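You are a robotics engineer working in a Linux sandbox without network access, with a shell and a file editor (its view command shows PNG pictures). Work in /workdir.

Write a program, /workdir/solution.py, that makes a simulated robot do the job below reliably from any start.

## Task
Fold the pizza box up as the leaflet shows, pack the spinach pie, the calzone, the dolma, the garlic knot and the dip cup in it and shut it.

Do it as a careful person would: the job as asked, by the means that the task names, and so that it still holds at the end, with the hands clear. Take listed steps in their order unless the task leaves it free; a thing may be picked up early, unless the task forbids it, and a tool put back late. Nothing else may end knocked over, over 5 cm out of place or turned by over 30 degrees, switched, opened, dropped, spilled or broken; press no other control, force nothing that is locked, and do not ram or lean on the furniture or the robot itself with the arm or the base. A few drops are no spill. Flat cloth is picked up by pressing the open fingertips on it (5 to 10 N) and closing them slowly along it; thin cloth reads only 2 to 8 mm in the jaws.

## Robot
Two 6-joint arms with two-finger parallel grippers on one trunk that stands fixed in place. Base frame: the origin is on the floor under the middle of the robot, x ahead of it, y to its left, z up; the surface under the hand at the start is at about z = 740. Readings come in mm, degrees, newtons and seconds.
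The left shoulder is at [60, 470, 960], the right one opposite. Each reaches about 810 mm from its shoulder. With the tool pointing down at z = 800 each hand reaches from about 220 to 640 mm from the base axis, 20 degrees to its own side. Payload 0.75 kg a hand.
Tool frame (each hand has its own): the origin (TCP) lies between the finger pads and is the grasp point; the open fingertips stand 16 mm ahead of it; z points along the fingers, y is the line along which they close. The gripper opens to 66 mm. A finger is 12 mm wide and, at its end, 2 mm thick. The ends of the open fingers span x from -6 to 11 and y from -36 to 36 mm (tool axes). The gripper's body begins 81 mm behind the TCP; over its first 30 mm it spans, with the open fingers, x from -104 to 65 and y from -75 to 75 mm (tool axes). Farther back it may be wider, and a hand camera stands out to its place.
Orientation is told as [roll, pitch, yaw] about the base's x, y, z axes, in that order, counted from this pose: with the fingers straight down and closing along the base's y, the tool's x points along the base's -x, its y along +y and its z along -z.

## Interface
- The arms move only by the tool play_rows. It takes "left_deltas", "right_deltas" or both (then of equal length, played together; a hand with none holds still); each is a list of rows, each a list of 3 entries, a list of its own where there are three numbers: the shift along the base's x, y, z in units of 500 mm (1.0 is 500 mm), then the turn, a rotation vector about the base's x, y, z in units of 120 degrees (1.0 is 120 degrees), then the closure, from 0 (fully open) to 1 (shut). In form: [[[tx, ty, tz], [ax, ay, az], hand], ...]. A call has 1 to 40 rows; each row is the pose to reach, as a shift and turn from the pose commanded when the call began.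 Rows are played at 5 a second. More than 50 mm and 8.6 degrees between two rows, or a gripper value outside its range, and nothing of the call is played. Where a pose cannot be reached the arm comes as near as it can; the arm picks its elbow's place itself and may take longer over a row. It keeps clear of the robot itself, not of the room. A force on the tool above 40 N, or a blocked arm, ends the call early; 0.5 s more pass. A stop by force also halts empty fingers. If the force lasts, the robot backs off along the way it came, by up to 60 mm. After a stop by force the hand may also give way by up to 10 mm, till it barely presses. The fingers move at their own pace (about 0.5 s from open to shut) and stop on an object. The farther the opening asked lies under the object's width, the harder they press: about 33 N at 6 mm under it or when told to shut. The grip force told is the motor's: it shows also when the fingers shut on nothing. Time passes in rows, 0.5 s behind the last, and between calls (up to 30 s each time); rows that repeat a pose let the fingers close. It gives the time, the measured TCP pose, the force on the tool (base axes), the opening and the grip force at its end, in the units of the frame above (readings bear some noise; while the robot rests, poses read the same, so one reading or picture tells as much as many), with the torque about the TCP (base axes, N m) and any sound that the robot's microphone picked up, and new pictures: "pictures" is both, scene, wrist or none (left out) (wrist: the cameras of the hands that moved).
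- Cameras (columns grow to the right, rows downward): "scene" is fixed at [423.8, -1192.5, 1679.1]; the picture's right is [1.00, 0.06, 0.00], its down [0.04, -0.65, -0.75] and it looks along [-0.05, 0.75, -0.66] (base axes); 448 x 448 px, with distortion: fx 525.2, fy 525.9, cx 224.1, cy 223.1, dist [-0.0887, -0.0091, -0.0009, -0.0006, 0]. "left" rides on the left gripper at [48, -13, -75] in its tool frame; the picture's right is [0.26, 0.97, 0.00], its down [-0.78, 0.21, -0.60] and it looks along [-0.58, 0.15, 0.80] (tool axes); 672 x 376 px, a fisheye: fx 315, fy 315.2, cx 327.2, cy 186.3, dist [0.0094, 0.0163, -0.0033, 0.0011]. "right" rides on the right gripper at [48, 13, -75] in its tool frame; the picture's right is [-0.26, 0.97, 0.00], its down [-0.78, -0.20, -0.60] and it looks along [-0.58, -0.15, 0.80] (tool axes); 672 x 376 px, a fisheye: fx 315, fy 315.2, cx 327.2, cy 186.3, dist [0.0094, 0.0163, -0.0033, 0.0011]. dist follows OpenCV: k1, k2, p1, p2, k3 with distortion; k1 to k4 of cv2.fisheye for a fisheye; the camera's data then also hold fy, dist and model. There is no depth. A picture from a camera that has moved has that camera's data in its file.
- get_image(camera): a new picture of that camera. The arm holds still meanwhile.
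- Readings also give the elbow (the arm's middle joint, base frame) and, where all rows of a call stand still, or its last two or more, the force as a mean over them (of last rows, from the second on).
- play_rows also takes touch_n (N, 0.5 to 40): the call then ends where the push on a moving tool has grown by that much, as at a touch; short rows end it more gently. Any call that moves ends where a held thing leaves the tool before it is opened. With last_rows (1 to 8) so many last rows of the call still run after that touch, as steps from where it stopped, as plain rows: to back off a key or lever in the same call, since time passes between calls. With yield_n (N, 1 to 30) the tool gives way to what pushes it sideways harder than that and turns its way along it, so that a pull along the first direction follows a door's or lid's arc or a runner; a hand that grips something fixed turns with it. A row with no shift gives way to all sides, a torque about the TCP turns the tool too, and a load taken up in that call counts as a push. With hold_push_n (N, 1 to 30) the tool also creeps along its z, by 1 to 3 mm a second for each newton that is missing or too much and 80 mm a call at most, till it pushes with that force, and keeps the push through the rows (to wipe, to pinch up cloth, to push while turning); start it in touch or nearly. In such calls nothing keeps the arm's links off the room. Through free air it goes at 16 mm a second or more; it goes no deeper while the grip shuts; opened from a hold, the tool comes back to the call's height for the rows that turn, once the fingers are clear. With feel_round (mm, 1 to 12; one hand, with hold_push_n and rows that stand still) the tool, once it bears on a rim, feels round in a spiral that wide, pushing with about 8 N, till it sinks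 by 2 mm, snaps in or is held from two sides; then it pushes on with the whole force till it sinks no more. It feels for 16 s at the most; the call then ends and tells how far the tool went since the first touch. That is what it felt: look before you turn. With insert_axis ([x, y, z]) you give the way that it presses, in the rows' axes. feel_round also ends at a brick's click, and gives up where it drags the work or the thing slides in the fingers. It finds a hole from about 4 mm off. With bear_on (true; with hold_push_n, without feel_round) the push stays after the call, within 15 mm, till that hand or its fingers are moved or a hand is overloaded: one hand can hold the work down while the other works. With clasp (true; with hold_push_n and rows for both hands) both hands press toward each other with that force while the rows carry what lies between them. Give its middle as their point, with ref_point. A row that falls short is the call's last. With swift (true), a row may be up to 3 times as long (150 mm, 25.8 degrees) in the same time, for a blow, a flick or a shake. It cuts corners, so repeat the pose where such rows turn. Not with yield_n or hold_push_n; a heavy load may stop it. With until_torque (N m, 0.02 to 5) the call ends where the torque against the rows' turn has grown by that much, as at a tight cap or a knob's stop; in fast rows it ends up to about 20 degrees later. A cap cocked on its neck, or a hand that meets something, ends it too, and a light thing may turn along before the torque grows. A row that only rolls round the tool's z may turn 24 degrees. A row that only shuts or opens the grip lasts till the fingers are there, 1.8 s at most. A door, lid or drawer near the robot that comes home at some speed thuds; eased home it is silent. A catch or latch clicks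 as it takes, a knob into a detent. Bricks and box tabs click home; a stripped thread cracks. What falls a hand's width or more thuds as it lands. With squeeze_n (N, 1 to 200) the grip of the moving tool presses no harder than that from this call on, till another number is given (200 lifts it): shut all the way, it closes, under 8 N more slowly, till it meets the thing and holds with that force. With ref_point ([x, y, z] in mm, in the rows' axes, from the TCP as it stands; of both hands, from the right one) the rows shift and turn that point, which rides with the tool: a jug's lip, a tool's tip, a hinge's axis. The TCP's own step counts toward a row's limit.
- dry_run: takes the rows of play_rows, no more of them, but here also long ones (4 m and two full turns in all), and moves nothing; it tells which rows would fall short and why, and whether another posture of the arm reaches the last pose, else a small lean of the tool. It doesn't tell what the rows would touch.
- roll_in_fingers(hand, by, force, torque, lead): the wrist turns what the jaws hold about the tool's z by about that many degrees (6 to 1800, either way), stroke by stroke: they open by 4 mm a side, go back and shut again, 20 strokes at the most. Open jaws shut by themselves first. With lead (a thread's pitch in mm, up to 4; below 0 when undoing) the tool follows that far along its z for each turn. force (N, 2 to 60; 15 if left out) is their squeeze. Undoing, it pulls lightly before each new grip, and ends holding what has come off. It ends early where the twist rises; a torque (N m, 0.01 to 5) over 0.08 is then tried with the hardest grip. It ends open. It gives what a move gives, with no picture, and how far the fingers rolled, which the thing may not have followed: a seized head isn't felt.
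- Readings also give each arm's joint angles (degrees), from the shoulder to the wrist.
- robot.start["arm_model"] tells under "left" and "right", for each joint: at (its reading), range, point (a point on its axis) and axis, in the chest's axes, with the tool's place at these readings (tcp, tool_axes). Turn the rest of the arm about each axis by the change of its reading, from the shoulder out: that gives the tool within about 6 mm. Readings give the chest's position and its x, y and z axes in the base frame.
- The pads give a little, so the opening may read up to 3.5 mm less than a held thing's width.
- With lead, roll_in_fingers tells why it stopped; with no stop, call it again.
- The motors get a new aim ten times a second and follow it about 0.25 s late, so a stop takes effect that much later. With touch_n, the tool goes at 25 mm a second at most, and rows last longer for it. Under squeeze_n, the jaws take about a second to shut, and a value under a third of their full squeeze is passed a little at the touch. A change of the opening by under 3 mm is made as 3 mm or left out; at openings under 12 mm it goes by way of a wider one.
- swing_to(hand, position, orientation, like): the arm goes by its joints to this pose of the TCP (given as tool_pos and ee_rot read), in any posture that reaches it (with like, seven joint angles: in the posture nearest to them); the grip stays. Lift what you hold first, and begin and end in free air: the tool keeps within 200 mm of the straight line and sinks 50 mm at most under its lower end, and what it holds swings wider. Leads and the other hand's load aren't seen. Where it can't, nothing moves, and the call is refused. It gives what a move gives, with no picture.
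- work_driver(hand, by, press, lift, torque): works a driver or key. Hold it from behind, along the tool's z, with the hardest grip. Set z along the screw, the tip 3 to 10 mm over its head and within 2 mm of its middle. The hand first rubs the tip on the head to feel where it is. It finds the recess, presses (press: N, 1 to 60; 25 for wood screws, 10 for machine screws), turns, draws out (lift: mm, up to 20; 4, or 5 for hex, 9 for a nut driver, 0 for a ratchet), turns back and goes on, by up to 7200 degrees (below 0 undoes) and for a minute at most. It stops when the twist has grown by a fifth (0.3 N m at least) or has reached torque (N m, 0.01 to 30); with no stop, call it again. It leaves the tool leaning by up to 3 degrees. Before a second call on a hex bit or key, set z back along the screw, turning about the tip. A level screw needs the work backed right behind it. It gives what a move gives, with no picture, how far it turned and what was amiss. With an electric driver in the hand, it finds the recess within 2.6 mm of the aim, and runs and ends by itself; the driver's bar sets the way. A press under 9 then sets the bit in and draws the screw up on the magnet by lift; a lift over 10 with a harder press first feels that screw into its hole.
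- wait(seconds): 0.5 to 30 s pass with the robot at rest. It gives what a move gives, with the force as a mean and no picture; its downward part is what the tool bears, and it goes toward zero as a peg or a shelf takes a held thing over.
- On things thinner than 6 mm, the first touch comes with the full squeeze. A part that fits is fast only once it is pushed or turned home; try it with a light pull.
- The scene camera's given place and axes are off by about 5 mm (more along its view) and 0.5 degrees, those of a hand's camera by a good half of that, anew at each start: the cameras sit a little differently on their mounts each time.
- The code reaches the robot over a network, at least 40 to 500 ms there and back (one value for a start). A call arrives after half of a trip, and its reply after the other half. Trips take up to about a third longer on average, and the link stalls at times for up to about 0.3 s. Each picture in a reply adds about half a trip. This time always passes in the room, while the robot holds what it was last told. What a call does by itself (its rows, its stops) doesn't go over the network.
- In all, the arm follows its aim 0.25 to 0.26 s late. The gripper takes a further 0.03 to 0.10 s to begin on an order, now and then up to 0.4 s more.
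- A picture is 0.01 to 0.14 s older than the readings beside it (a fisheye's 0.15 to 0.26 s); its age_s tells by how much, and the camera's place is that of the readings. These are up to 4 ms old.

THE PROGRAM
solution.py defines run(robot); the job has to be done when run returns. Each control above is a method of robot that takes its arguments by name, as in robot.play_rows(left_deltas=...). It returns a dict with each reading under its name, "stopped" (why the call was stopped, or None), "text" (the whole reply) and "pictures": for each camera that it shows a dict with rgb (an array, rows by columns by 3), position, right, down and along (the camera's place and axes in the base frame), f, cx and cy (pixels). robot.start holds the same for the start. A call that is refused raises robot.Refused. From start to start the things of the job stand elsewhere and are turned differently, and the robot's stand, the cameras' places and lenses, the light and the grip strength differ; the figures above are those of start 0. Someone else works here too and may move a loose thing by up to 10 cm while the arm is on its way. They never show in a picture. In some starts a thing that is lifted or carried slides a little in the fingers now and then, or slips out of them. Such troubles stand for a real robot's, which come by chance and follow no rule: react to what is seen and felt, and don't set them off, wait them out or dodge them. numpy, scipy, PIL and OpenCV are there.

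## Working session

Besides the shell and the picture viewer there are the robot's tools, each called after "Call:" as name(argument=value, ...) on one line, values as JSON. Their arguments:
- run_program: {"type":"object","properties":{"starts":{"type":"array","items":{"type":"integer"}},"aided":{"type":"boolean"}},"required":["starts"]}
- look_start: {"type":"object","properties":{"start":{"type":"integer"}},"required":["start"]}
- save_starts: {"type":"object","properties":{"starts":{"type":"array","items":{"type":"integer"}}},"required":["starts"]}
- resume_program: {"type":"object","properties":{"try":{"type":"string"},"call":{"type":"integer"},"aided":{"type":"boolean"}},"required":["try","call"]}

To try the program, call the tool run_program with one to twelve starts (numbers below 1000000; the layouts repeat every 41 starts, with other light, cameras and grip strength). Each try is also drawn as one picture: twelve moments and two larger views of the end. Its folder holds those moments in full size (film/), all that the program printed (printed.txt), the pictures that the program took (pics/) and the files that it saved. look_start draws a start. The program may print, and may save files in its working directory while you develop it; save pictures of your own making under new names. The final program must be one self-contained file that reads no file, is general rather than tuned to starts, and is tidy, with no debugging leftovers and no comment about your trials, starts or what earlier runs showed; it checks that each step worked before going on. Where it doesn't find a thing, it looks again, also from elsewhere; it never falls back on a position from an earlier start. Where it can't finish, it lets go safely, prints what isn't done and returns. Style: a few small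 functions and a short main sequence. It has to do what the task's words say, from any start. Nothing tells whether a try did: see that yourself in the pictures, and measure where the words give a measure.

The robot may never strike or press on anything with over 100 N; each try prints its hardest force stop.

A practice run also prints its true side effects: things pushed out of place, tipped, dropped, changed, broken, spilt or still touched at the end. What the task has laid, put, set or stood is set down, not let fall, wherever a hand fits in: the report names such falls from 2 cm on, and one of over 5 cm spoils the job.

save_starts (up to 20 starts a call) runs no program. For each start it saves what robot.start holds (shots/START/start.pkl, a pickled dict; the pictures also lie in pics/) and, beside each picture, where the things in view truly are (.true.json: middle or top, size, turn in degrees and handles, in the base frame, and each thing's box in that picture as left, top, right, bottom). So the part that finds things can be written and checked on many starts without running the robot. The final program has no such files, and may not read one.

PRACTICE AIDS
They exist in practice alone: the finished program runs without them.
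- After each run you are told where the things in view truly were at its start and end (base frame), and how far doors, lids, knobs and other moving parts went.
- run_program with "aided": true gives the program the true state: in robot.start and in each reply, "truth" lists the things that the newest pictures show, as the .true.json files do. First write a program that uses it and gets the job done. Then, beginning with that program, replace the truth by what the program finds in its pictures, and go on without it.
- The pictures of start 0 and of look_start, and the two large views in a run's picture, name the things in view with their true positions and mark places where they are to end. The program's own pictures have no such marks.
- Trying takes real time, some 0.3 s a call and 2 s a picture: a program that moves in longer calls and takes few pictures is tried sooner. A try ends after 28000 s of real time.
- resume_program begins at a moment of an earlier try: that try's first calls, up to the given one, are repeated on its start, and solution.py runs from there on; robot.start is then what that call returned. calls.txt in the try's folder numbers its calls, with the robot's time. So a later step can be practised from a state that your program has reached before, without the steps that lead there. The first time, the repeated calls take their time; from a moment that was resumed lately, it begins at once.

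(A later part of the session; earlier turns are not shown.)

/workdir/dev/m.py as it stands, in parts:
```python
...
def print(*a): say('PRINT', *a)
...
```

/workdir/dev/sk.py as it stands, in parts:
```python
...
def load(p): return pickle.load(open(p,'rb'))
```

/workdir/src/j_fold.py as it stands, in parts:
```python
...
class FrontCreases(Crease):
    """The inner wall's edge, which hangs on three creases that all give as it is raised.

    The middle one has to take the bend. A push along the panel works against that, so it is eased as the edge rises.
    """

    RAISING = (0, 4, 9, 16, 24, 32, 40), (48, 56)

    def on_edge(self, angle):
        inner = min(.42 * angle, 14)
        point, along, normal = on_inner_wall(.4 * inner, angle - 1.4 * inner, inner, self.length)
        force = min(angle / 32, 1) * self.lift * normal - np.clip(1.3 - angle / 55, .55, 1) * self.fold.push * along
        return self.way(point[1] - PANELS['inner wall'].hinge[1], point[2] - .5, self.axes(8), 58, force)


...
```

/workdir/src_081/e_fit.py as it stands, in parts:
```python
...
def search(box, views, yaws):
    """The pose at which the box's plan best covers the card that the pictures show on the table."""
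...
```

Call:
run_program(starts=[7,21,20,28,3,23], aided=true)

```text
start 7: the program ran to its end; ended at 459 s after 159 calls; force stops 0; side effects: side box is still touched; picture: runs/098_start7/film.png
truly, at the start (base frame, mm): pizza box middle [329.0, -4.0, 741.0], turned -159.0 degrees; spinach pie middle [297.0, 339.0, 751.0], turned -12.0 degrees; pizza box inside top [329.0, -6.0, 743.0], turned -159.0 degrees; calzone middle [447.0, 321.0, 751.0], turned 36.0 degrees; dolma middle [236.0, -330.0, 750.0], turned -56.0 degrees; garlic knot middle [285.0, -485.0, 751.0], turned 79.0 degrees; dip cup middle [531.0, 201.0, 752.0], turned -20.0 degrees; pizza box back wall middle [373.0, -117.0, 741.0], turned to -0.0 degrees (shut 90.0, open 0.0); pizza box right back ear middle [264.0, -159.0, 741.0], turned to 0.0 degrees (shut 90.0, open 0.0); pizza box lid middle [414.0, -226.0, 741.0], turned to 0.0 degrees (shut 90.0, open 0.0); pizza box right side middle [220.0, -46.0, 741.0], turned to 0.0 degrees (shut 90.0, open 0.0); pizza box right lid wing middle [316.0, -267.0, 741.0], turned to 0.0 degrees (shut 90.0, open 0.0); pizza box left back ear middle [480.0, -75.0, 741.0], turned to 0.0 degrees (shut 90.0, open 0.0); pizza box left lid wing middle [515.0, -190.0, 741.0], turned to 0.0 degrees (shut 90.0, open 0.0); pizza box left side middle [437.0, 38.0, 741.0], turned to 0.0 degrees (shut 90.0, open 0.0); pizza box wall top middle [275.0, 135.0, 741.0], turned to -0.0 degrees (shut 90.0, open 0.0)
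truly, at the end (base frame, mm): pizza box middle [355.0, 139.0, 741.0], turned -178.0 degrees; spinach pie middle [404.0, 466.0, 751.0], turned -2.0 degrees; pizza box inside top [355.0, 137.0, 743.0], turned -178.0 degrees; calzone middle [325.0, 466.0, 751.0], turned -179.0 degrees; dolma middle [401.0, -433.0, 750.0], turned -88.0 degrees; garlic knot middle [285.0, -485.0, 751.0], turned 79.0 degrees; dip cup middle [484.0, 451.0, 752.0], turned 11.0 degrees; pizza box inner wall middle [349.0, 314.0, 750.0], turned to 0.2 degrees (shut 90.0, open 0.0); pizza box wall top middle [350.0, 288.0, 743.0], turned to 14.6 degrees (shut 90.0, open 0.0); pizza box back wall middle [358.0, 18.0, 741.0], turned to 0.1 degrees (shut 90.0, open 0.0); pizza box front wall middle [351.0, 260.0, 742.0], turned to 0.2 degrees (shut 90.0, open 0.0); pizza box right side middle [239.0, 135.0, 742.0], turned to 0.1 degrees (shut 90.0, open 0.0); pizza box left side middle [471.0, 143.0, 742.0], turned to 0.1 degrees (shut 90.0, open 0.0); pizza box right back ear middle [243.0, 15.0, 742.0], turned to 0.1 degrees (shut 90.0, open 0.0); pizza box left back ear middle [474.0, 22.0, 742.0], turned to 0.1 degrees (shut 90.0, open 0.0); pizza box right front ear middle [235.0, 258.0, 742.0], turned to 0.0 degrees (shut 90.0, open 0.0)
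truly, parts that move: pizza box back wall turns from 90 (shut) to 0 (open) degrees: -0 at the start, -0 to 0.1 on the way, 0.1 at the end; pizza box right back ear turns from 90 (shut) to 0 (open) degrees: 0 at the start, 0 to 0.1 on the way, 0.1 at the end; pizza box lid turns from 90 (shut) to 0 (open) degrees: 0 at the start, -0.1 to 0 on the way, -0.1 at the end; pizza box right side turns from 90 (shut) to 0 (open) degrees: 0 at the start, 0 to 0.1 on the way, 0.1 at the end; pizza box right lid wing turns from 90 (shut) to 0 (open) degrees: 0 at the start, 0 to 0.2 on the way, 0.2 at the end; pizza box left back ear turns from 90 (shut) to 0 (open) degrees: 0 at the start, 0 to 0.1 on the way, 0.1 at the end; pizza box left lid wing turns from 90 (shut) to 0 (open) degrees: 0 at the start, 0 to 0.7 on the way, 0.7 at the end; pizza box left side turns from 90 (shut) to 0 (open) degrees: 0 at the start, 0 to 0.1 on the way, 0.1 at the end

start 21: the program ran to its end; ended at 465 s after 170 calls; force stops 0; side effects: side box is still touched; picture: runs/098_start21/film.png
truly, at the start (base frame, mm): pizza box middle [402.0, -59.0, 741.0], turned 12.0 degrees; spinach pie middle [604.0, 326.0, 751.0], turned 136.0 degrees; pizza box inside top [401.0, -58.0, 743.0], turned 12.0 degrees; calzone middle [451.0, 350.0, 751.0], turned -53.0 degrees; dolma middle [287.0, -296.0, 750.0], turned 47.0 degrees; garlic knot middle [240.0, -199.0, 751.0], turned 43.0 degrees; dip cup middle [331.0, 458.0, 752.0], turned -72.0 degrees; pizza box left side middle [288.0, -84.0, 741.0], turned to 0.0 degrees (shut 90.0, open 0.0); pizza box left back ear middle [262.0, 34.0, 741.0], turned to 0.0 degrees (shut 90.0, open 0.0); pizza box left front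 ear middle [314.0, -204.0, 741.0], turned to -0.0 degrees (shut 90.0, open 0.0); pizza box lid middle [351.0, 173.0, 741.0], turned to 0.0 degrees (shut 90.0, open 0.0); pizza box right lid wing middle [454.0, 199.0, 741.0], turned to 0.0 degrees (shut 90.0, open 0.0); pizza box lid flap middle [327.0, 281.0, 741.0], turned to 0.0 degrees (shut 90.0, open 0.0); pizza box back wall middle [376.0, 59.0, 741.0], turned to -0.0 degrees (shut 90.0, open 0.0); pizza box front wall middle [428.0, -178.0, 741.0], turned to -0.0 degrees (shut 90.0, open 0.0); pizza box wall top middle [434.0, -205.0, 741.0], turned to -0.0 degrees (shut 90.0, open 0.0)
truly, at the end (base frame, mm): pizza box middle [352.0, -132.0, 741.0], turned 1.0 degrees; spinach pie middle [604.0, 326.0, 751.0], turned 136.0 degrees; pizza box inside top [352.0, -131.0, 743.0], turned 1.0 degrees; calzone middle [398.0, 401.0, 751.0], turned 92.0 degrees; dolma middle [397.0, -450.0, 750.0], turned 91.0 degrees; garlic knot middle [332.0, -448.0, 751.0], turned -136.0 degrees; dip cup middle [331.0, 458.0, 752.0], turned -72.0 degrees; pizza box inner wall middle [354.0, -308.0, 751.0], turned to 0.6 degrees (shut 90.0, open 0.0); pizza box wall top middle [354.0, -281.0, 743.0], turned to 15.6 degrees (shut 90.0, open 0.0); pizza box back wall middle [351.0, -11.0, 741.0], turned to 0.1 degrees (shut 90.0, open 0.0); pizza box front wall middle [354.0, -254.0, 742.0], turned to 0.4 degrees (shut 90.0, open 0.0); pizza box left side middle [236.0, -134.0, 742.0], turned to 0.1 degrees (shut 90.0, open 0.0); pizza box left back ear middle [235.0, -13.0, 742.0], turned to 0.1 degrees (shut 90.0, open 0.0); pizza box right side middle [468.0, -131.0, 742.0], turned to 0.1 degrees (shut 90.0, open 0.0); pizza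 box right back ear middle [467.0, -10.0, 742.0], turned to 0.1 degrees (shut 90.0, open 0.0); pizza box left front ear middle [238.0, -256.0, 742.0], turned to 0.0 degrees (shut 90.0, open 0.0)
truly, parts that move: pizza box left side turns from 90 (shut) to 0 (open) degrees: 0 at the start, 0 to 0.1 on the way, 0.1 at the end; pizza box left back ear turns from 90 (shut) to 0 (open) degrees: 0 at the start, 0 to 0.1 on the way, 0.1 at the end; pizza box left front ear turns from 90 (shut) to 0 (open) degrees: -0 at the start, -0 to -0 on the way, 0 at the end; pizza box lid turns from 90 (shut) to 0 (open) degrees: 0 at the start, -0.1 to 0 on the way, -0.1 at the end; pizza box right lid wing turns from 90 (shut) to 0 (open) degrees: 0 at the start, 0 to 0.4 on the way, 0.4 at the end; pizza box lid flap turns from 90 (shut) to 0 (open) degrees: 0 at the start, 0 to 0.2 on the way, 0.2 at the end; pizza box back wall turns from 90 (shut) to 0 (open) degrees: -0 at the start, -0 to 0.1 on the way, 0.1 at the end; pizza box front wall turns from 90 (shut) to 0 (open) degrees: -0 at the start, -0 to 7.7 on the way, 0.4 at the end

start 20: the program ran to its end; ended at 323 s after 121 calls; force stops 0; side effects: side box is still touched; picture: runs/098_start20/film.png
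truly, at the start (base frame, mm): pizza box middle [352.0, 89.0, 741.0], turned 168.0 degrees; spinach pie middle [237.0, 382.0, 751.0], turned 140.0 degrees; pizza box inside top [351.0, 88.0, 743.0], turned 168.0 degrees; calzone middle [571.0, 422.0, 751.0], turned 2.0 degrees; dolma middle [272.0, -393.0, 750.0], turned 149.0 degrees; garlic knot middle [373.0, -367.0, 751.0], turned 60.0 degrees; dip cup middle [582.0, 212.0, 752.0], turned -93.0 degrees; pizza box inner wall middle [388.0, 262.0, 741.0], turned to 0.0 degrees (shut 90.0, open 0.0); pizza box wall top middle [382.0, 235.0, 741.0], turned to -0.0 degrees (shut 90.0, open 0.0); pizza box front wall middle [377.0, 208.0, 741.0], turned to -0.0 degrees (shut 90.0, open 0.0); pizza box left front ear middle [490.0, 186.0, 741.0], turned to -0.0 degrees (shut 90.0, open 0.0); pizza box lid middle [303.0, -143.0, 741.0], turned to 0.0 degrees (shut 90.0, open 0.0); pizza box back wall middle [327.0, -29.0, 741.0], turned to -0.0 degrees (shut 90.0, open 0.0); pizza box right front ear middle [263.0, 233.0, 741.0], turned to -0.0 degrees (shut 90.0, open 0.0); pizza box right lid wing middle [199.0, -125.0, 741.0], turned to 0.0 degrees (shut 90.0, open 0.0); pizza box right back ear middle [214.0, -5.0, 741.0], turned to 0.0 degrees (shut 90.0, open 0.0)
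truly, at the end (base frame, mm): pizza box middle [363.0, 137.0, 741.0], turned 179.0 degrees; spinach pie middle [307.0, 463.0, 751.0], turned -180.0 degrees; pizza box inside top [363.0, 135.0, 743.0], turned 179.0 degrees; calzone middle [400.0, 465.0, 751.0], turned 2.0 degrees; dolma middle [272.0, -393.0, 750.0], turned 149.0 degrees; garlic knot middle [373.0, -367.0, 751.0], turned 60.0 degrees; dip cup middle [499.0, 448.0, 752.0], turned -63.0 degrees; pizza box inner wall middle [368.0, 312.0, 750.0], turned to -0.9 degrees (shut 90.0, open 0.0); pizza box wall top middle [367.0, 286.0, 743.0], turned to 14.6 degrees (shut 90.0, open 0.0); pizza box back wall middle [360.0, 15.0, 742.0], turned to 0.2 degrees (shut 90.0, open 0.0); pizza box front wall middle [366.0, 258.0, 742.0], turned to 0.9 degrees (shut 90.0, open 0.0); pizza box left side middle [480.0, 134.0, 742.0], turned to 0.2 degrees (shut 90.0, open 0.0); pizza box right side middle [247.0, 140.0, 742.0], turned to 0.2 degrees (shut 90.0, open 0.0); pizza box left back ear middle [476.0, 13.0, 742.0], turned to 0.1 degrees (shut 90.0, open 0.0); pizza box right back ear middle [244.0, 19.0, 742.0], turned to 0.1 degrees (shut 90.0, open 0.0); pizza box right front ear middle [250.0, 262.0, 742.0], turned to 0.1 degrees (shut 90.0, open 0.0)
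truly, parts that move: pizza box inner wall turns from 90 (shut) to 0 (open) degrees: 0 at the start, -0.9 to 14.8 on the way, -0.9 at the end; pizza box wall top turns from 90 (shut) to 0 (open) degrees: -0 at the start, -0 to 36.4 on the way, 14.6 at the end; pizza box front wall turns from 90 (shut) to 0 (open) degrees: -0 at the start, -0 to 8.4 on the way, 0.9 at the end; pizza box left front ear turns from 90 (shut) to 0 (open) degrees: -0 at the start, -0 to -0 on the way, 0 at the end; pizza box lid turns from 90 (shut) to 0 (open) degrees: 0 at the start, -0.1 to 0 on the way, -0.1 at the end; pizza box back wall turns from 90 (shut) to 0 (open) degrees: -0 at the start, -0 to 0.2 on the way, 0.2 at the end; pizza box right front ear turns from 90 (shut) to 0 (open) degrees: -0 at the start, -0 to 0.1 on the way, 0.1 at the end; pizza box right lid wing turns from 90 (shut) to 0 (open) degrees: 0 at the start, 0 to 0.5 on the way, 0.5 at the end

start 28: the program ran to its end; ended at 319 s after 122 calls; force stops 0; side effects: side box is still touched; picture: runs/098_start28/film.png
truly, at the start (base frame, mm): pizza box middle [322.0, 146.0, 741.0], turned -170.0 degrees; spinach pie middle [336.0, 447.0, 751.0], turned -128.0 degrees; pizza box inside top [322.0, 144.0, 743.0], turned -170.0 degrees; calzone middle [476.0, 452.0, 751.0], turned -85.0 degrees; dolma middle [254.0, -352.0, 750.0], turned 119.0 degrees; garlic knot middle [506.0, -232.0, 751.0], turned 76.0 degrees; dip cup middle [505.0, 256.0, 752.0], turned 21.0 degrees; pizza box right back ear middle [229.0, 7.0, 741.0], turned to 0.0 degrees (shut 90.0, open 0.0); pizza box back wall middle [343.0, 27.0, 741.0], turned to -0.0 degrees (shut 90.0, open 0.0); pizza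 box right lid wing middle [260.0, -109.0, 741.0], turned to 0.0 degrees (shut 90.0, open 0.0); pizza box lid middle [364.0, -87.0, 741.0], turned to 0.0 degrees (shut 90.0, open 0.0); pizza box right side middle [208.0, 126.0, 741.0], turned to 0.0 degrees (shut 90.0, open 0.0); pizza box left back ear middle [458.0, 48.0, 741.0], turned to 0.0 degrees (shut 90.0, open 0.0); pizza box left front ear middle [415.0, 287.0, 741.0], turned to -0.0 degrees (shut 90.0, open 0.0); pizza box left lid wing middle [469.0, -72.0, 741.0], turned to 0.0 degrees (shut 90.0, open 0.0); pizza box wall top middle [296.0, 293.0, 741.0], turned to -0.0 degrees (shut 90.0, open 0.0)
truly, at the end (base frame, mm): pizza box middle [364.0, 140.0, 741.0], turned 180.0 degrees; spinach pie middle [336.0, 447.0, 751.0], turned -128.0 degrees; pizza box inside top [364.0, 139.0, 743.0], turned 180.0 degrees; calzone middle [476.0, 452.0, 751.0], turned -85.0 degrees; dolma middle [410.0, -386.0, 750.0], turned 0.0 degrees; garlic knot middle [488.0, -373.0, 751.0], turned 47.0 degrees; dip cup middle [403.0, 450.0, 752.0], turned 52.0 degrees; pizza box inner wall middle [364.0, 316.0, 749.0], turned to 0.9 degrees (shut 90.0, open 0.0); pizza box back wall middle [364.0, 19.0, 741.0], turned to 0.1 degrees (shut 90.0, open 0.0); pizza box wall top middle [364.0, 289.0, 742.0], turned to 13.3 degrees (shut 90.0, open 0.0); pizza box front wall middle [364.0, 262.0, 742.0], turned to 0.2 degrees (shut 90.0, open 0.0); pizza box right side middle [247.0, 140.0, 742.0], turned to 0.2 degrees (shut 90.0, open 0.0); pizza box right back ear middle [248.0, 20.0, 742.0], turned to 0.1 degrees (shut 90.0, open 0.0); pizza box left side middle [480.0, 140.0, 742.0], turned to 0.2 degrees (shut 90.0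, open 0.0); pizza box left back ear middle [479.0, 20.0, 742.0], turned to 0.1 degrees (shut 90.0, open 0.0); pizza box left front ear middle [480.0, 263.0, 742.0], turned to 0.0 degrees (shut 90.0, open 0.0)
truly, parts that move: pizza box right back ear turns from 90 (shut) to 0 (open) degrees: 0 at the start, 0 to 0.1 on the way, 0.1 at the end; pizza box back wall turns from 90 (shut) to 0 (open) degrees: -0 at the start, -0 to 0.1 on the way, 0.1 at the end; pizza box right lid wing turns from 90 (shut) to 0 (open) degrees: 0 at the start, 0 to 0.4 on the way, 0.3 at the end; pizza box lid turns from 90 (shut) to 0 (open) degrees: 0 at the start, -0.1 to 0 on the way, -0.1 at the end; pizza box right side turns from 90 (shut) to 0 (open) degrees: 0 at the start, 0 to 0.2 on the way, 0.2 at the end; pizza box left back ear turns from 90 (shut) to 0 (open) degrees: 0 at the start, 0 to 0.1 on the way, 0.1 at the end; pizza box left front ear turns from 90 (shut) to 0 (open) degrees: -0 at the start, -0 to -0 on the way, 0 at the end; pizza box left lid wing turns from 90 (shut) to 0 (open) degrees: 0 at the start, 0 to 0.2 on the way, 0.2 at the end

start 3: the program ran to its end; ended at 417 s after 150 calls; force stops 0; side effects: side box is still touched; picture: runs/098_start3/film.png
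truly, at the start (base frame, mm): pizza box middle [338.0, 74.0, 741.0], turned 153.0 degrees; spinach pie middle [271.0, 463.0, 751.0], turned 150.0 degrees; pizza box inside top [337.0, 72.0, 743.0], turned 153.0 degrees; calzone middle [409.0, 364.0, 751.0], turned -114.0 degrees; dolma middle [362.0, -304.0, 750.0], turned 98.0 degrees; garlic knot middle [426.0, -322.0, 751.0], turned -26.0 degrees; dip cup middle [232.0, 301.0, 752.0], turned 157.0 degrees; pizza box left back ear middle [385.0, -87.0, 741.0], turned to 0.0 degrees (shut 90.0, open 0.0); pizza box back wall middle [282.0, -34.0, 741.0], turned to -0.0 degrees (shut 90.0, open 0.0); pizza box left lid wing middle [322.0, -189.0, 741.0], turned to 0.0 degrees (shut 90.0, open 0.0); pizza box lid middle [229.0, -137.0, 741.0], turned to 0.0 degrees (shut 90.0, open 0.0); pizza box left side middle [441.0, 20.0, 741.0], turned to 0.0 degrees (shut 90.0, open 0.0); pizza box right back ear middle [180.0, 20.0, 741.0], turned to 0.0 degrees (shut 90.0, open 0.0); pizza box right lid wing middle [133.0, -91.0, 741.0], turned to 0.0 degrees (shut 90.0, open 0.0); pizza box inner wall middle [420.0, 230.0, 741.0], turned to 0.0 degrees (shut 90.0, open 0.0); pizza box right side middle [235.0, 127.0, 741.0], turned to 0.0 degrees (shut 90.0, open 0.0)
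truly, at the end (base frame, mm): pizza box middle [359.0, 133.0, 741.0], turned 179.0 degrees; spinach pie middle [271.0, 463.0, 751.0], turned 150.0 degrees; pizza box inside top [359.0, 131.0, 743.0], turned 179.0 degrees; calzone middle [404.0, 464.0, 751.0], turned 91.0 degrees; dolma middle [402.0, -451.0, 750.0], turned -2.0 degrees; garlic knot middle [402.0, -370.0, 751.0], turned 34.0 degrees; dip cup middle [336.0, 509.0, 752.0], turned -22.0 degrees; pizza box inner wall middle [361.0, 308.0, 750.0], turned to 0.5 degrees (shut 90.0, open 0.0); pizza box wall top middle [361.0, 282.0, 743.0], turned to 15.1 degrees (shut 90.0, open 0.0); pizza box back wall middle [358.0, 11.0, 741.0], turned to 0.1 degrees (shut 90.0, open 0.0); pizza box front wall middle [361.0, 254.0, 742.0], turned to 0.3 degrees (shut 90.0, open 0.0); pizza box right side middle [243.0, 134.0, 742.0], turned to 0.1 degrees (shut 90.0, open 0.0); pizza box left side middle [475.0, 131.0, 742.0], turned to 0.1 degrees (shut 90.0, open 0.0); pizza box right back ear middle [242.0, 13.0, 742.0], turned to 0.1 degrees (shut 90.0, open 0.0); pizza box left back ear middle [474.0, 10.0, 742.0], turned to 0.1 degrees (shut 90.0, open 0.0); pizza box right front ear middle [245.0, 257.0, 742.0], turned to 0.0 degrees (shut 90.0, open 0.0)
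truly, parts that move: pizza box left back ear turns from 90 (shut) to 0 (open) degrees: 0 at the start, 0 to 0.1 on the way, 0.1 at the end; pizza box back wall turns from 90 (shut) to 0 (open) degrees: -0 at the start, -0 to 0.1 on the way, 0.1 at the end; pizza box left lid wing turns from 90 (shut) to 0 (open) degrees: 0 at the start, 0 to 0.1 on the way, 0.1 at the end; pizza box lid turns from 90 (shut) to 0 (open) degrees: 0 at the start, -0.1 to 0 on the way, -0.1 at the end; pizza box left side turns from 90 (shut) to 0 (open) degrees: 0 at the start, 0 to 0.1 on the way, 0.1 at the end; pizza box right back ear turns from 90 (shut) to 0 (open) degrees: 0 at the start, 0 to 0.1 on the way, 0.1 at the end; pizza box right lid wing turns from 90 (shut) to 0 (open) degrees: 0 at the start, 0 to 0.2 on the way, 0.2 at the end; pizza box inner wall turns from 90 (shut) to 0 (open) degrees: 0 at the start, 0 to 15.3 on the way, 0.5 at the end

start 23: the program ran to its end; ended at 311 s after 107 calls; force stops 0; side effects: side box is still touched; picture: runs/098_start23/film.png
truly, at the start (base frame, mm): pizza box middle [337.0, 52.0, 741.0], turned 178.0 degrees; spinach pie middle [243.0, 362.0, 751.0], turned 65.0 degrees; pizza box inside top [337.0, 50.0, 743.0], turned 178.0 degrees; calzone middle [375.0, 367.0, 751.0], turned -30.0 degrees; dolma middle [483.0, -364.0, 750.0], turned 101.0 degrees; garlic knot middle [281.0, -408.0, 751.0], turned -11.0 degrees; dip cup middle [580.0, 348.0, 752.0], turned -110.0 degrees; pizza box back wall middle [334.0, -69.0, 741.0], turned to -0.0 degrees (shut 90.0, open 0.0); pizza box lid middle [330.0, -185.0, 741.0], turned to 0.0 degrees (shut 90.0, open 0.0); pizza box left back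 ear middle [450.0, -72.0, 741.0], turned to 0.0 degrees (shut 90.0, open 0.0); pizza box right back ear middle [218.0, -66.0, 741.0], turned to 0.0 degrees (shut 90.0, open 0.0); pizza box inner wall middle [342.0, 228.0, 741.0], turned to 0.0 degrees (shut 90.0, open 0.0); pizza box left lid wing middle [437.0, -192.0, 741.0], turned to 0.0 degrees (shut 90.0, open 0.0); pizza box wall top middle [341.0, 201.0, 741.0], turned to -0.0 degrees (shut 90.0, open 0.0); pizza box right lid wing middle [224.0, -186.0, 741.0], turned to 0.0 degrees (shut 90.0, open 0.0); pizza box front wall middle [341.0, 173.0, 741.0], turned to -0.0 degrees (shut 90.0, open 0.0)
truly, at the end (base frame, mm): pizza box middle [365.0, 131.0, 741.0], turned -180.0 degrees; spinach pie middle [328.0, 467.0, 751.0], turned 179.0 degrees; pizza box inside top [365.0, 130.0, 743.0], turned -180.0 degrees; calzone middle [405.0, 468.0, 751.0], turned 0.0 degrees; dolma middle [483.0, -364.0, 750.0], turned 101.0 degrees; garlic knot middle [281.0, -408.0, 751.0], turned -11.0 degrees; dip cup middle [501.0, 454.0, 752.0], turned -110.0 degrees; pizza box inner wall middle [365.0, 308.0, 747.0], turned to -1.6 degrees (shut 90.0, open 0.0); pizza box back wall middle [366.0, 10.0, 741.0], turned to 0.1 degrees (shut 90.0, open 0.0); pizza box wall top middle [365.0, 280.0, 742.0], turned to 10.5 degrees (shut 90.0, open 0.0); pizza box front wall middle [365.0, 253.0, 741.0], turned to -0.0 degrees (shut 90.0, open 0.0); pizza box right side middle [249.0, 131.0, 742.0], turned to 0.1 degrees (shut 90.0, open 0.0); pizza box left side middle [482.0, 132.0, 742.0], turned to 0.1 degrees (shut 90.0, open 0.0); pizza box right back ear middle [250.0, 10.0, 742.0], turned to 0.1 degrees (shut 90.0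, open 0.0); pizza box left back ear middle [482.0, 11.0, 742.0], turned to 0.1 degrees (shut 90.0, open 0.0); pizza box right front ear middle [249.0, 253.0, 742.0], turned to 0.0 degrees (shut 90.0, open 0.0)
truly, parts that move: pizza box back wall turns from 90 (shut) to 0 (open) degrees: -0 at the start, -0 to 0.1 on the way, 0.1 at the end; pizza box lid turns from 90 (shut) to 0 (open) degrees: 0 at the start, -0.1 to 0 on the way, -0.1 at the end; pizza box left back ear turns from 90 (shut) to 0 (open) degrees: 0 at the start, 0 to 0.1 on the way, 0.1 at the end; pizza box right back ear turns from 90 (shut) to 0 (open) degrees: 0 at the start, 0 to 0.1 on the way, 0.1 at the end; pizza box inner wall turns from 90 (shut) to 0 (open) degrees: 0 at the start, -1.6 to 14.8 on the way, -1.6 at the end; pizza box left lid wing turns from 90 (shut) to 0 (open) degrees: 0 at the start, 0 to 0.2 on the way, 0.2 at the end; pizza box wall top turns from 90 (shut) to 0 (open) degrees: -0 at the start, -0 to 33.4 on the way, 10.5 at the end; pizza box right lid wing turns from 90 (shut) to 0 (open) degrees: 0 at the start, 0 to 0.2 on the way, 0.2 at the end
```

```bash
cd /workdir && grep -E "RAISED|SLIP|STOP|PRINT|Error" runs/098_*/out.txt | cut -c6-160
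```

```text
098_start20/out.txt:RAISED [1, 15, -1] ['-3.6 -0.7 -0.9', ' 0 2.5 -0.6', '-0.1 0.6 -0.1']
098_start21/out.txt:RAISED [0, 16, 1] ['-3.9 -1.3 -1.1', ' 0 2.3 -0.7', '-0.4 -3.2 1.2']
098_start23/out.txt:RAISED [0, 10, -2] ['-3.5 -2.4 -1.3', '0.1 2.2 1.3', '-0.3 0.1 2.8']
098_start28/out.txt:RAISED [0, 13, 1] ['-2.2 -0.3 -0.9', '-0.1 2.4 -0.2', '-0.4 -1.7 1.2']
098_start3/out.txt:RAISED [0, 15, 0] ['-2.7 -0.3 -1.3', ' 0.3 2.1 -0.5', '-0 -2.3 1.1']
098_start7/out.txt:37 STOP stopped in row 6 (right hand): the held thing left the tool; the commanded pose is now the measured one
098_start7/out.txt:RAISED [0, 15, 0] ['-5.5 -1.8 -2.6', ' 0.2 1.9 -0.4', '-0 -2.1 1.4']
```

```bash
cd /workdir && sed -i 's/RAISING = (0, 4, 9, 16, 24, 32, 40), (48, 56)/RAISING = (0, 4, 9, 16, 24, 32, 40), (48, 58, 68)/' src/j_fold.py && python3 - <<'P'
import pickle,glob,sys,re,numpy as np,collections
np.set_printoptions(suppress=True,precision=0,linewidth=200)
R=collections.defaultdict(list)
for d in sorted(glob.glob('/workdir/runs/07[14]_*')+glob.glob('/workdir/runs/080_*')):
    T={n:r for n,k,r in pickle.load(open(d+'/tape.pkl','rb'))}; L=[l for l in open(d+'/out.txt') if ' == ' in l]
    S=[(int(l.split()[0]),l.split('== ')[1].strip()) for l in L]+[(10**6,'')]
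    m=int(d.split('start')[-1])%41 in (2,6,21); LG=[l for l in open(d+'/log.txt') if re.match(r'\d+ [FK]',l)]
    for (a,w),(b,_) in zip(S,S[1:]):
        if not re.search('side up|wing|flap|roll',w): continue
        role='F' if re.search('wing|flap',w) else 'K'; side=('left','right')[(role=='K')!=m]
        N=[int(l.split()[0]) for l in LG if a<int(l.split()[0])<=b and l.split()[1]==role and re.search(r'F\[.*-20\.\]',l)]
        if not N: continue
        seq=[T[n][side+'_wrist_force'] for n in range(N[0],N[0]+(22 if 'roll' in w else 14)) if n in T and side+'_wrist_force' in T[n]]
        R[w].append((len(N),np.linalg.norm(seq,axis=1),np.array(seq)*[1,-1 if m else 1,1]))
for w,v in R.items():
    k=collections.Counter((x[0],len(x[1])) for x in v).most_common(1)[0][0]; A=np.array([x[1] for x in v if (x[0],len(x[1]))==k]); B=np.array([x[2] for x in v if (x[0],len(x[1]))==k])
    print(w,len(A),'\n  med',np.median(A,0),'\n  max',A.max(0),'peak vec',np.median(B,0)[np.median(A,0).argmax()])
P
```

```text
fold the near side up 26 
  med [27. 27. 27. 25. 27. 26. 26. 26. 26. 26. 24. 26. 25.] 
  max [30. 29. 30. 28. 32. 30. 28. 29. 30. 30. 27. 29. 28.] peak vec [-4. -5. 26.]
fold the far side up 28 
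  med [27. 27. 27. 25. 28. 26. 26. 26. 26. 26. 25. 27. 24.] 
  max [30. 30. 29. 27. 31. 30. 29. 29. 29. 28. 26. 33. 27.] peak vec [-10.  -5.  26.]
roll the front wall in 28 
  med [27. 27. 27. 25. 29. 28. 27. 26. 26. 26. 25. 25. 25. 25. 25. 24. 23. 24. 23. 25. 24.] 
  max [30. 29. 29. 27. 33. 32. 30. 30. 28. 29. 27. 28. 27. 28. 27. 26. 26. 26. 26. 27. 27.] peak vec [ -3. -14.  26.]
fold the far wing up 27 
  med [28. 27. 26. 25. 27. 28. 27. 26. 26. 25. 24. 28. 26.] 
  max [32. 32. 32. 30. 34. 30. 30. 32. 31. 30. 28. 30. 29.] peak vec [-11.   3.  25.]
fold the flap up 27 
  med [27. 28. 28. 25. 30. 30. 29. 28. 28. 27. 25. 29. 26.] 
  max [31. 31. 31. 29. 34. 38. 34. 31. 30. 31. 28. 33. 30.] peak vec [-4. 16. 26.]
fold the near wing up 28 
  med [26. 26. 26. 25. 27. 26. 25. 25. 26. 25. 25. 27. 24.] 
  max [30. 30. 30. 28. 30. 30. 28. 28. 28. 29. 26. 29. 28.] peak vec [ 8.  3. 25.]
```

```bash
cd /workdir; ls; wc -l src/*.py; diff -r src src_081 | head -300
```

```text
dev
final_081.py
pics
runs
shots
solution.py
src
src_065
src_071
src_074
src_080
src_081
start0
   55 src/a_head.py
  108 src/b_arm.py
   70 src/c_view.py
   87 src/d_box.py
  172 src/e_fit.py
  124 src/e_food.py
  174 src/f_move.py
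  157 src/g_job.py
   55 src/h_room.py
  224 src/i_food.py
  370 src/j_fold.py
   95 src/k_shut.py
   79 src/l_main.py
   12 src/z_run.py
 1782 total
diff -r src/c_view.py src_081/c_view.py
24c24
<         self.glare, self.white = rgb[..., 0] > 250, rgb[..., 1] > 252
---
>         self.glare = rgb[..., 0] > 250
diff -r src/e_food.py src_081/e_food.py
30,31c30
<     What standing panels hide, and the `known` foods of the same colour, are left out. Off the box, all that is
<     brown is dough; on it, so is what is overexposed to white.
---
>     What standing panels hide, and the `known` foods of the same colour, are left out.
35c34
<         own = own | np.where(cv2.dilate(view.cover(box.faces()), np.ones((7, 7))), view.white, view.card)
---
>         own = own | view.card & (cv2.dilate(view.cover(box.faces()), np.ones((7, 7))) == 0)
98,102c97,99
<             for pose, score in [fits[i][j], *sorted(fits[i], key=lambda fit: -fit[1])]:
<                 if all(np.linalg.norm(pose[:2] - place) > 25 for place in taken):
<                     found[wanted[i]] = pose, score
<                     taken.append(pose[:2])
<                     break
---
>             if all(np.linalg.norm(fits[i][j][0][:2] - place) > 25 for place in taken):
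>                 found[wanted[i]] = fits[i][j]
>                 taken.append(fits[i][j][0][:2])
diff -r src/f_move.py src_081/f_move.py
31c31,32
<         self.job, self.robot, self.arms, (self.origin, self.axes) = job, job.robot, job.arms, frame
---
>         self.robot, self.arms, self.backdrop, (self.origin, self.axes) = job.robot, job.arms, job.backdrop, frame
>         self.clicks = 0
49c50
<         self.job.clicks += (reply.get('heard') or '').count('click')
---
>         self.clicks += (reply.get('heard') or '').count('click')
131c132
<         return self.job.backdrop.around(hand_points(Way(*self.outward(way.tip, way.R), OPEN))) > 20
---
>         return self.backdrop.around(hand_points(Way(*self.outward(way.tip, way.R), OPEN))) > 20
diff -r src/g_job.py src_081/g_job.py
31c31
<         self.measured, self.pressed, self.clicks = False, False, 0
---
>         self.measured, self.clicks = False, 0
33d32
<         self.drawn = set()    # foods that have been drawn aside to make room for a grip
diff -r src/i_food.py src_081/i_food.py
4d3
< THINNEST = 13    # what the jaws read at the least on a food, should that stand on edge
121c120
<         return THINNEST < gripped < KINDS[name].width + 10 and arm.width > gripped - 9
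---
>         return abs(arm.width - KINDS[name].width) < 10
133d131
<     gripped = arm.width
172,189d169
< def draw_out(job, name):
<     """Draw a food that lies too close to something into the open, with the shut fingertips resting lightly on it."""
<     hands, room, spot = job.table, Room(job, name), np.r_[job.foods[name][:2], 0]
<     path = max((np.linspace(spot, spot + 40 * turn(angle * Z)[0], 9) for angle in range(0, 360, 20)),
<                key=lambda path: sum(room.around(point[None]) for point in path))
<     arm, other = job.arms if spot[1] > 0 else job.arms[::-1]
<     R = hands.leaned(arm, spot + 55 * Z, hand(-90 * arm.side))
<     job.stand(hands, other, ASIDE)
<     hands.travel(arm, Way(spot + 62 * Z, R, 0))
<     loads = []
<     for z in range(58, 14, -1):
<         loads.append(hands.move(arm, Way(spot + z * Z, R), hold=2)[arm.name + '_wrist_force'][2])
<         if loads[-1] > np.median(loads) + 2.5:
<             break
<     hands.move(arm, *[Way(point + z * Z, R) for point in path], hold=2)
<     hands.move(arm, above(hands.goal(arm), 50))
< 
< 
193,199c173,174
<     if move_food(job, name, box_targets(job, name), 5) or set_aside(job, name):
<         return
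<     if name in job.drawn and in_box(job.box, name, job.foods[name], 4):
<         job.fallen.discard(name)    # no hand fits in, so it stays as it lies
<     else:
<         job.drawn.add(name)
<         draw_out(job, name)
---
>     if not move_food(job, name, box_targets(job, name), 5) and not set_aside(job, name):
>         job.fallen.discard(name)    # if it is in the box and no hand fits in, it stays as it lies
diff -r src/j_fold.py src_081/j_fold.py
261,263d260
< FRONT, TABS = ('front wall', 'wall top', 'inner wall'), 2
< 
< 
275c272
<     """The inner wall's edge, which hangs on three creases that all give as it is raised.
---
>     """The inner wall's edge, which hangs on three creases that all give as it is raised."""
277,280c274
<     The middle one has to take the bend. A push along the panel works against that, so it is eased as the edge rises.
<     """
< 
<     RAISING = (0, 4, 9, 16, 24, 32, 40), (48, 58, 68)
---
>     RAISING = (0, 4, 9, 16, 24, 32, 40), (48, 56)
285c279
<         force = min(angle / 32, 1) * self.lift * normal - np.clip(1.3 - angle / 55, .55, 1) * self.fold.push * along
---
>         force = min(angle / 32, 1) * self.lift * normal - self.fold.push * along
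289,296c283,291
< def push(wall, top, inner, r, lean, force, opening=0, behind=None, drop=0):
<     """One finger on the inner wall, r from its crease; the other may back the front wall at y = `behind`."""
<     point, _, normal = on_inner_wall(wall, top, inner, r)
<     point = point + [0, 2 * (wall + top + inner < 150), -drop]
<     if behind:
<         opening = min((behind - point[1]) / cos_sin(lean)[0], 64)
<     return by_finger(point, hand(0, 0, lean), -Y, opening, force * normal)
< 
---
> def roll_front(hands, arm):
>     """Get under the raised edge, stand the front wall up and roll the inner wall over the ears."""
>     def push(wall, top, inner, r, lean, force, opening=0, behind=None, drop=0):
>         """One finger on the inner wall, r from its crease; the other may back the front wall at y = `behind`."""
>         point, _, normal = on_inner_wall(wall, top, inner, r)
>         point = point + [0, 2 * (wall + top + inner < 150), -drop]
>         if behind:
>             opening = min((behind - point[1]) / cos_sin(lean)[0], 64)
>         return by_finger(point, hand(0, 0, lean), -Y, opening, force * normal)
298,299d292
< def stand_front(hands, arm):
<     """Get under the raised edge and stand the front wall up."""
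307,327d299
< 
< 
< def stand_front_again(hands, arm):
<     """A wall that has sprung back from a roll would buckle under one finger, so the other carries it up."""
<     ways = [push(wall, 70, 15, 27, 120 - wall, 3, 39) for wall in (55, 65, 75, 86)]
<     hands.travel(arm, Way(ways[0].tip + 50 * Y, ways[0].R, 39), height=120)
<     hands.move(arm, *ways, push(88, 78, 14, 36, 24, 4.5, behind=101), step=4, hold=1)
< 
< 
< def roll_front(job, creases):
<     """Roll the inner wall over the ears, by the strokes that the creases' present angles call for."""
<     hands, arm, angles = creases.hands, job.front, [job.box.angle[name] for name in FRONT]
<     if sum(angles) > 215:
<         return come_down(job, hands, arm, by_finger([0, 72, 10], hand(0), -Y, 40))
<     stand = stand_front_again if sum(angles[1:]) > 45 else stand_front
<     if on_inner_wall(*angles, 46)[0][2] < 12:
<         creases.raise_edge()
<     elif stand is stand_front:
<         hands.travel(arm, Way([0, 215, 40], hand(0, 0, 32), 0))
<     job.box.angle.update(dict.fromkeys(FRONT, 90))
<     stand(hands, arm)
334c306
<     """Squeeze the double wall and rock it till its tabs click into the floor."""
---
>     """Squeeze the double wall and rock it till its tabs click into the floor, then press it home from above."""
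341c313
<         if lean < 0 and hands.job.clicks >= TABS:
---
>         if lean < 0 and hands.clicks >= TABS:
343a316,321
>     hands.move(arm, Way([0, 91, 62], hand(60), 0), Way([0, 91, 53], hand(60)))
>     hands.move(arm, Way([0, 91, 52], hand(60), 0, -22 * Z), hold=3)
>     hands.move(arm, Way([0, 92, 52], hand(60)), Way([0, 92, 80], hand(60)))
> 
> 
> FRONT, TABS = ('front wall', 'wall top', 'inner wall'), 2
349a328
>     hands, hands.clicks = creases.hands, job.clicks
352,353c331,337
<         roll_front(job, creases)
<         lock_front(creases.hands, job.front)
---
>         if on_inner_wall(*(job.box.angle[name] for name in FRONT), 46)[0][2] < 12:
>             creases.raise_edge()
>         else:
>             hands.travel(job.front, Way([0, 215, 40], hand(0, 0, 32), 0))
>         job.box.angle.update(dict.fromkeys(FRONT, 90))
>         roll_front(hands, job.front)
>         lock_front(hands, job.front)
354a339
>         job.clicks = hands.clicks
357,368d341
<             job.box.angle.update(dict.fromkeys(FRONT, 90))
< 
< 
< def press_front(job):
<     """Press the locked front wall home from above."""
<     bring(job, INNER, ROUGHLY)
<     hands, arm, R = job.hands, job.front, hand(60)
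<     come_down(job, hands, arm, Way([0, 91, 62], R, 0))
<     hands.move(arm, Way([0, 91, 53], R))
<     hands.move(arm, Way([0, 91, 52], R, 0, -22 * Z), hold=3)
<     hands.move(arm, Way([0, 92, 52], R), Way([0, 92, 80], R))
<     job.pressed = True
diff -r src/l_main.py src_081/l_main.py
23,24c23
<             [Step('roll the front wall in', fold_front, lambda job: job.felt.issuperset(FRONT), FRONT),
<              Step('press the front wall home', press_front, lambda job: job.pressed, FRONT)],
---
>             [Step('roll the front wall in', fold_front, lambda job: job.felt.issuperset(FRONT), FRONT)],
```

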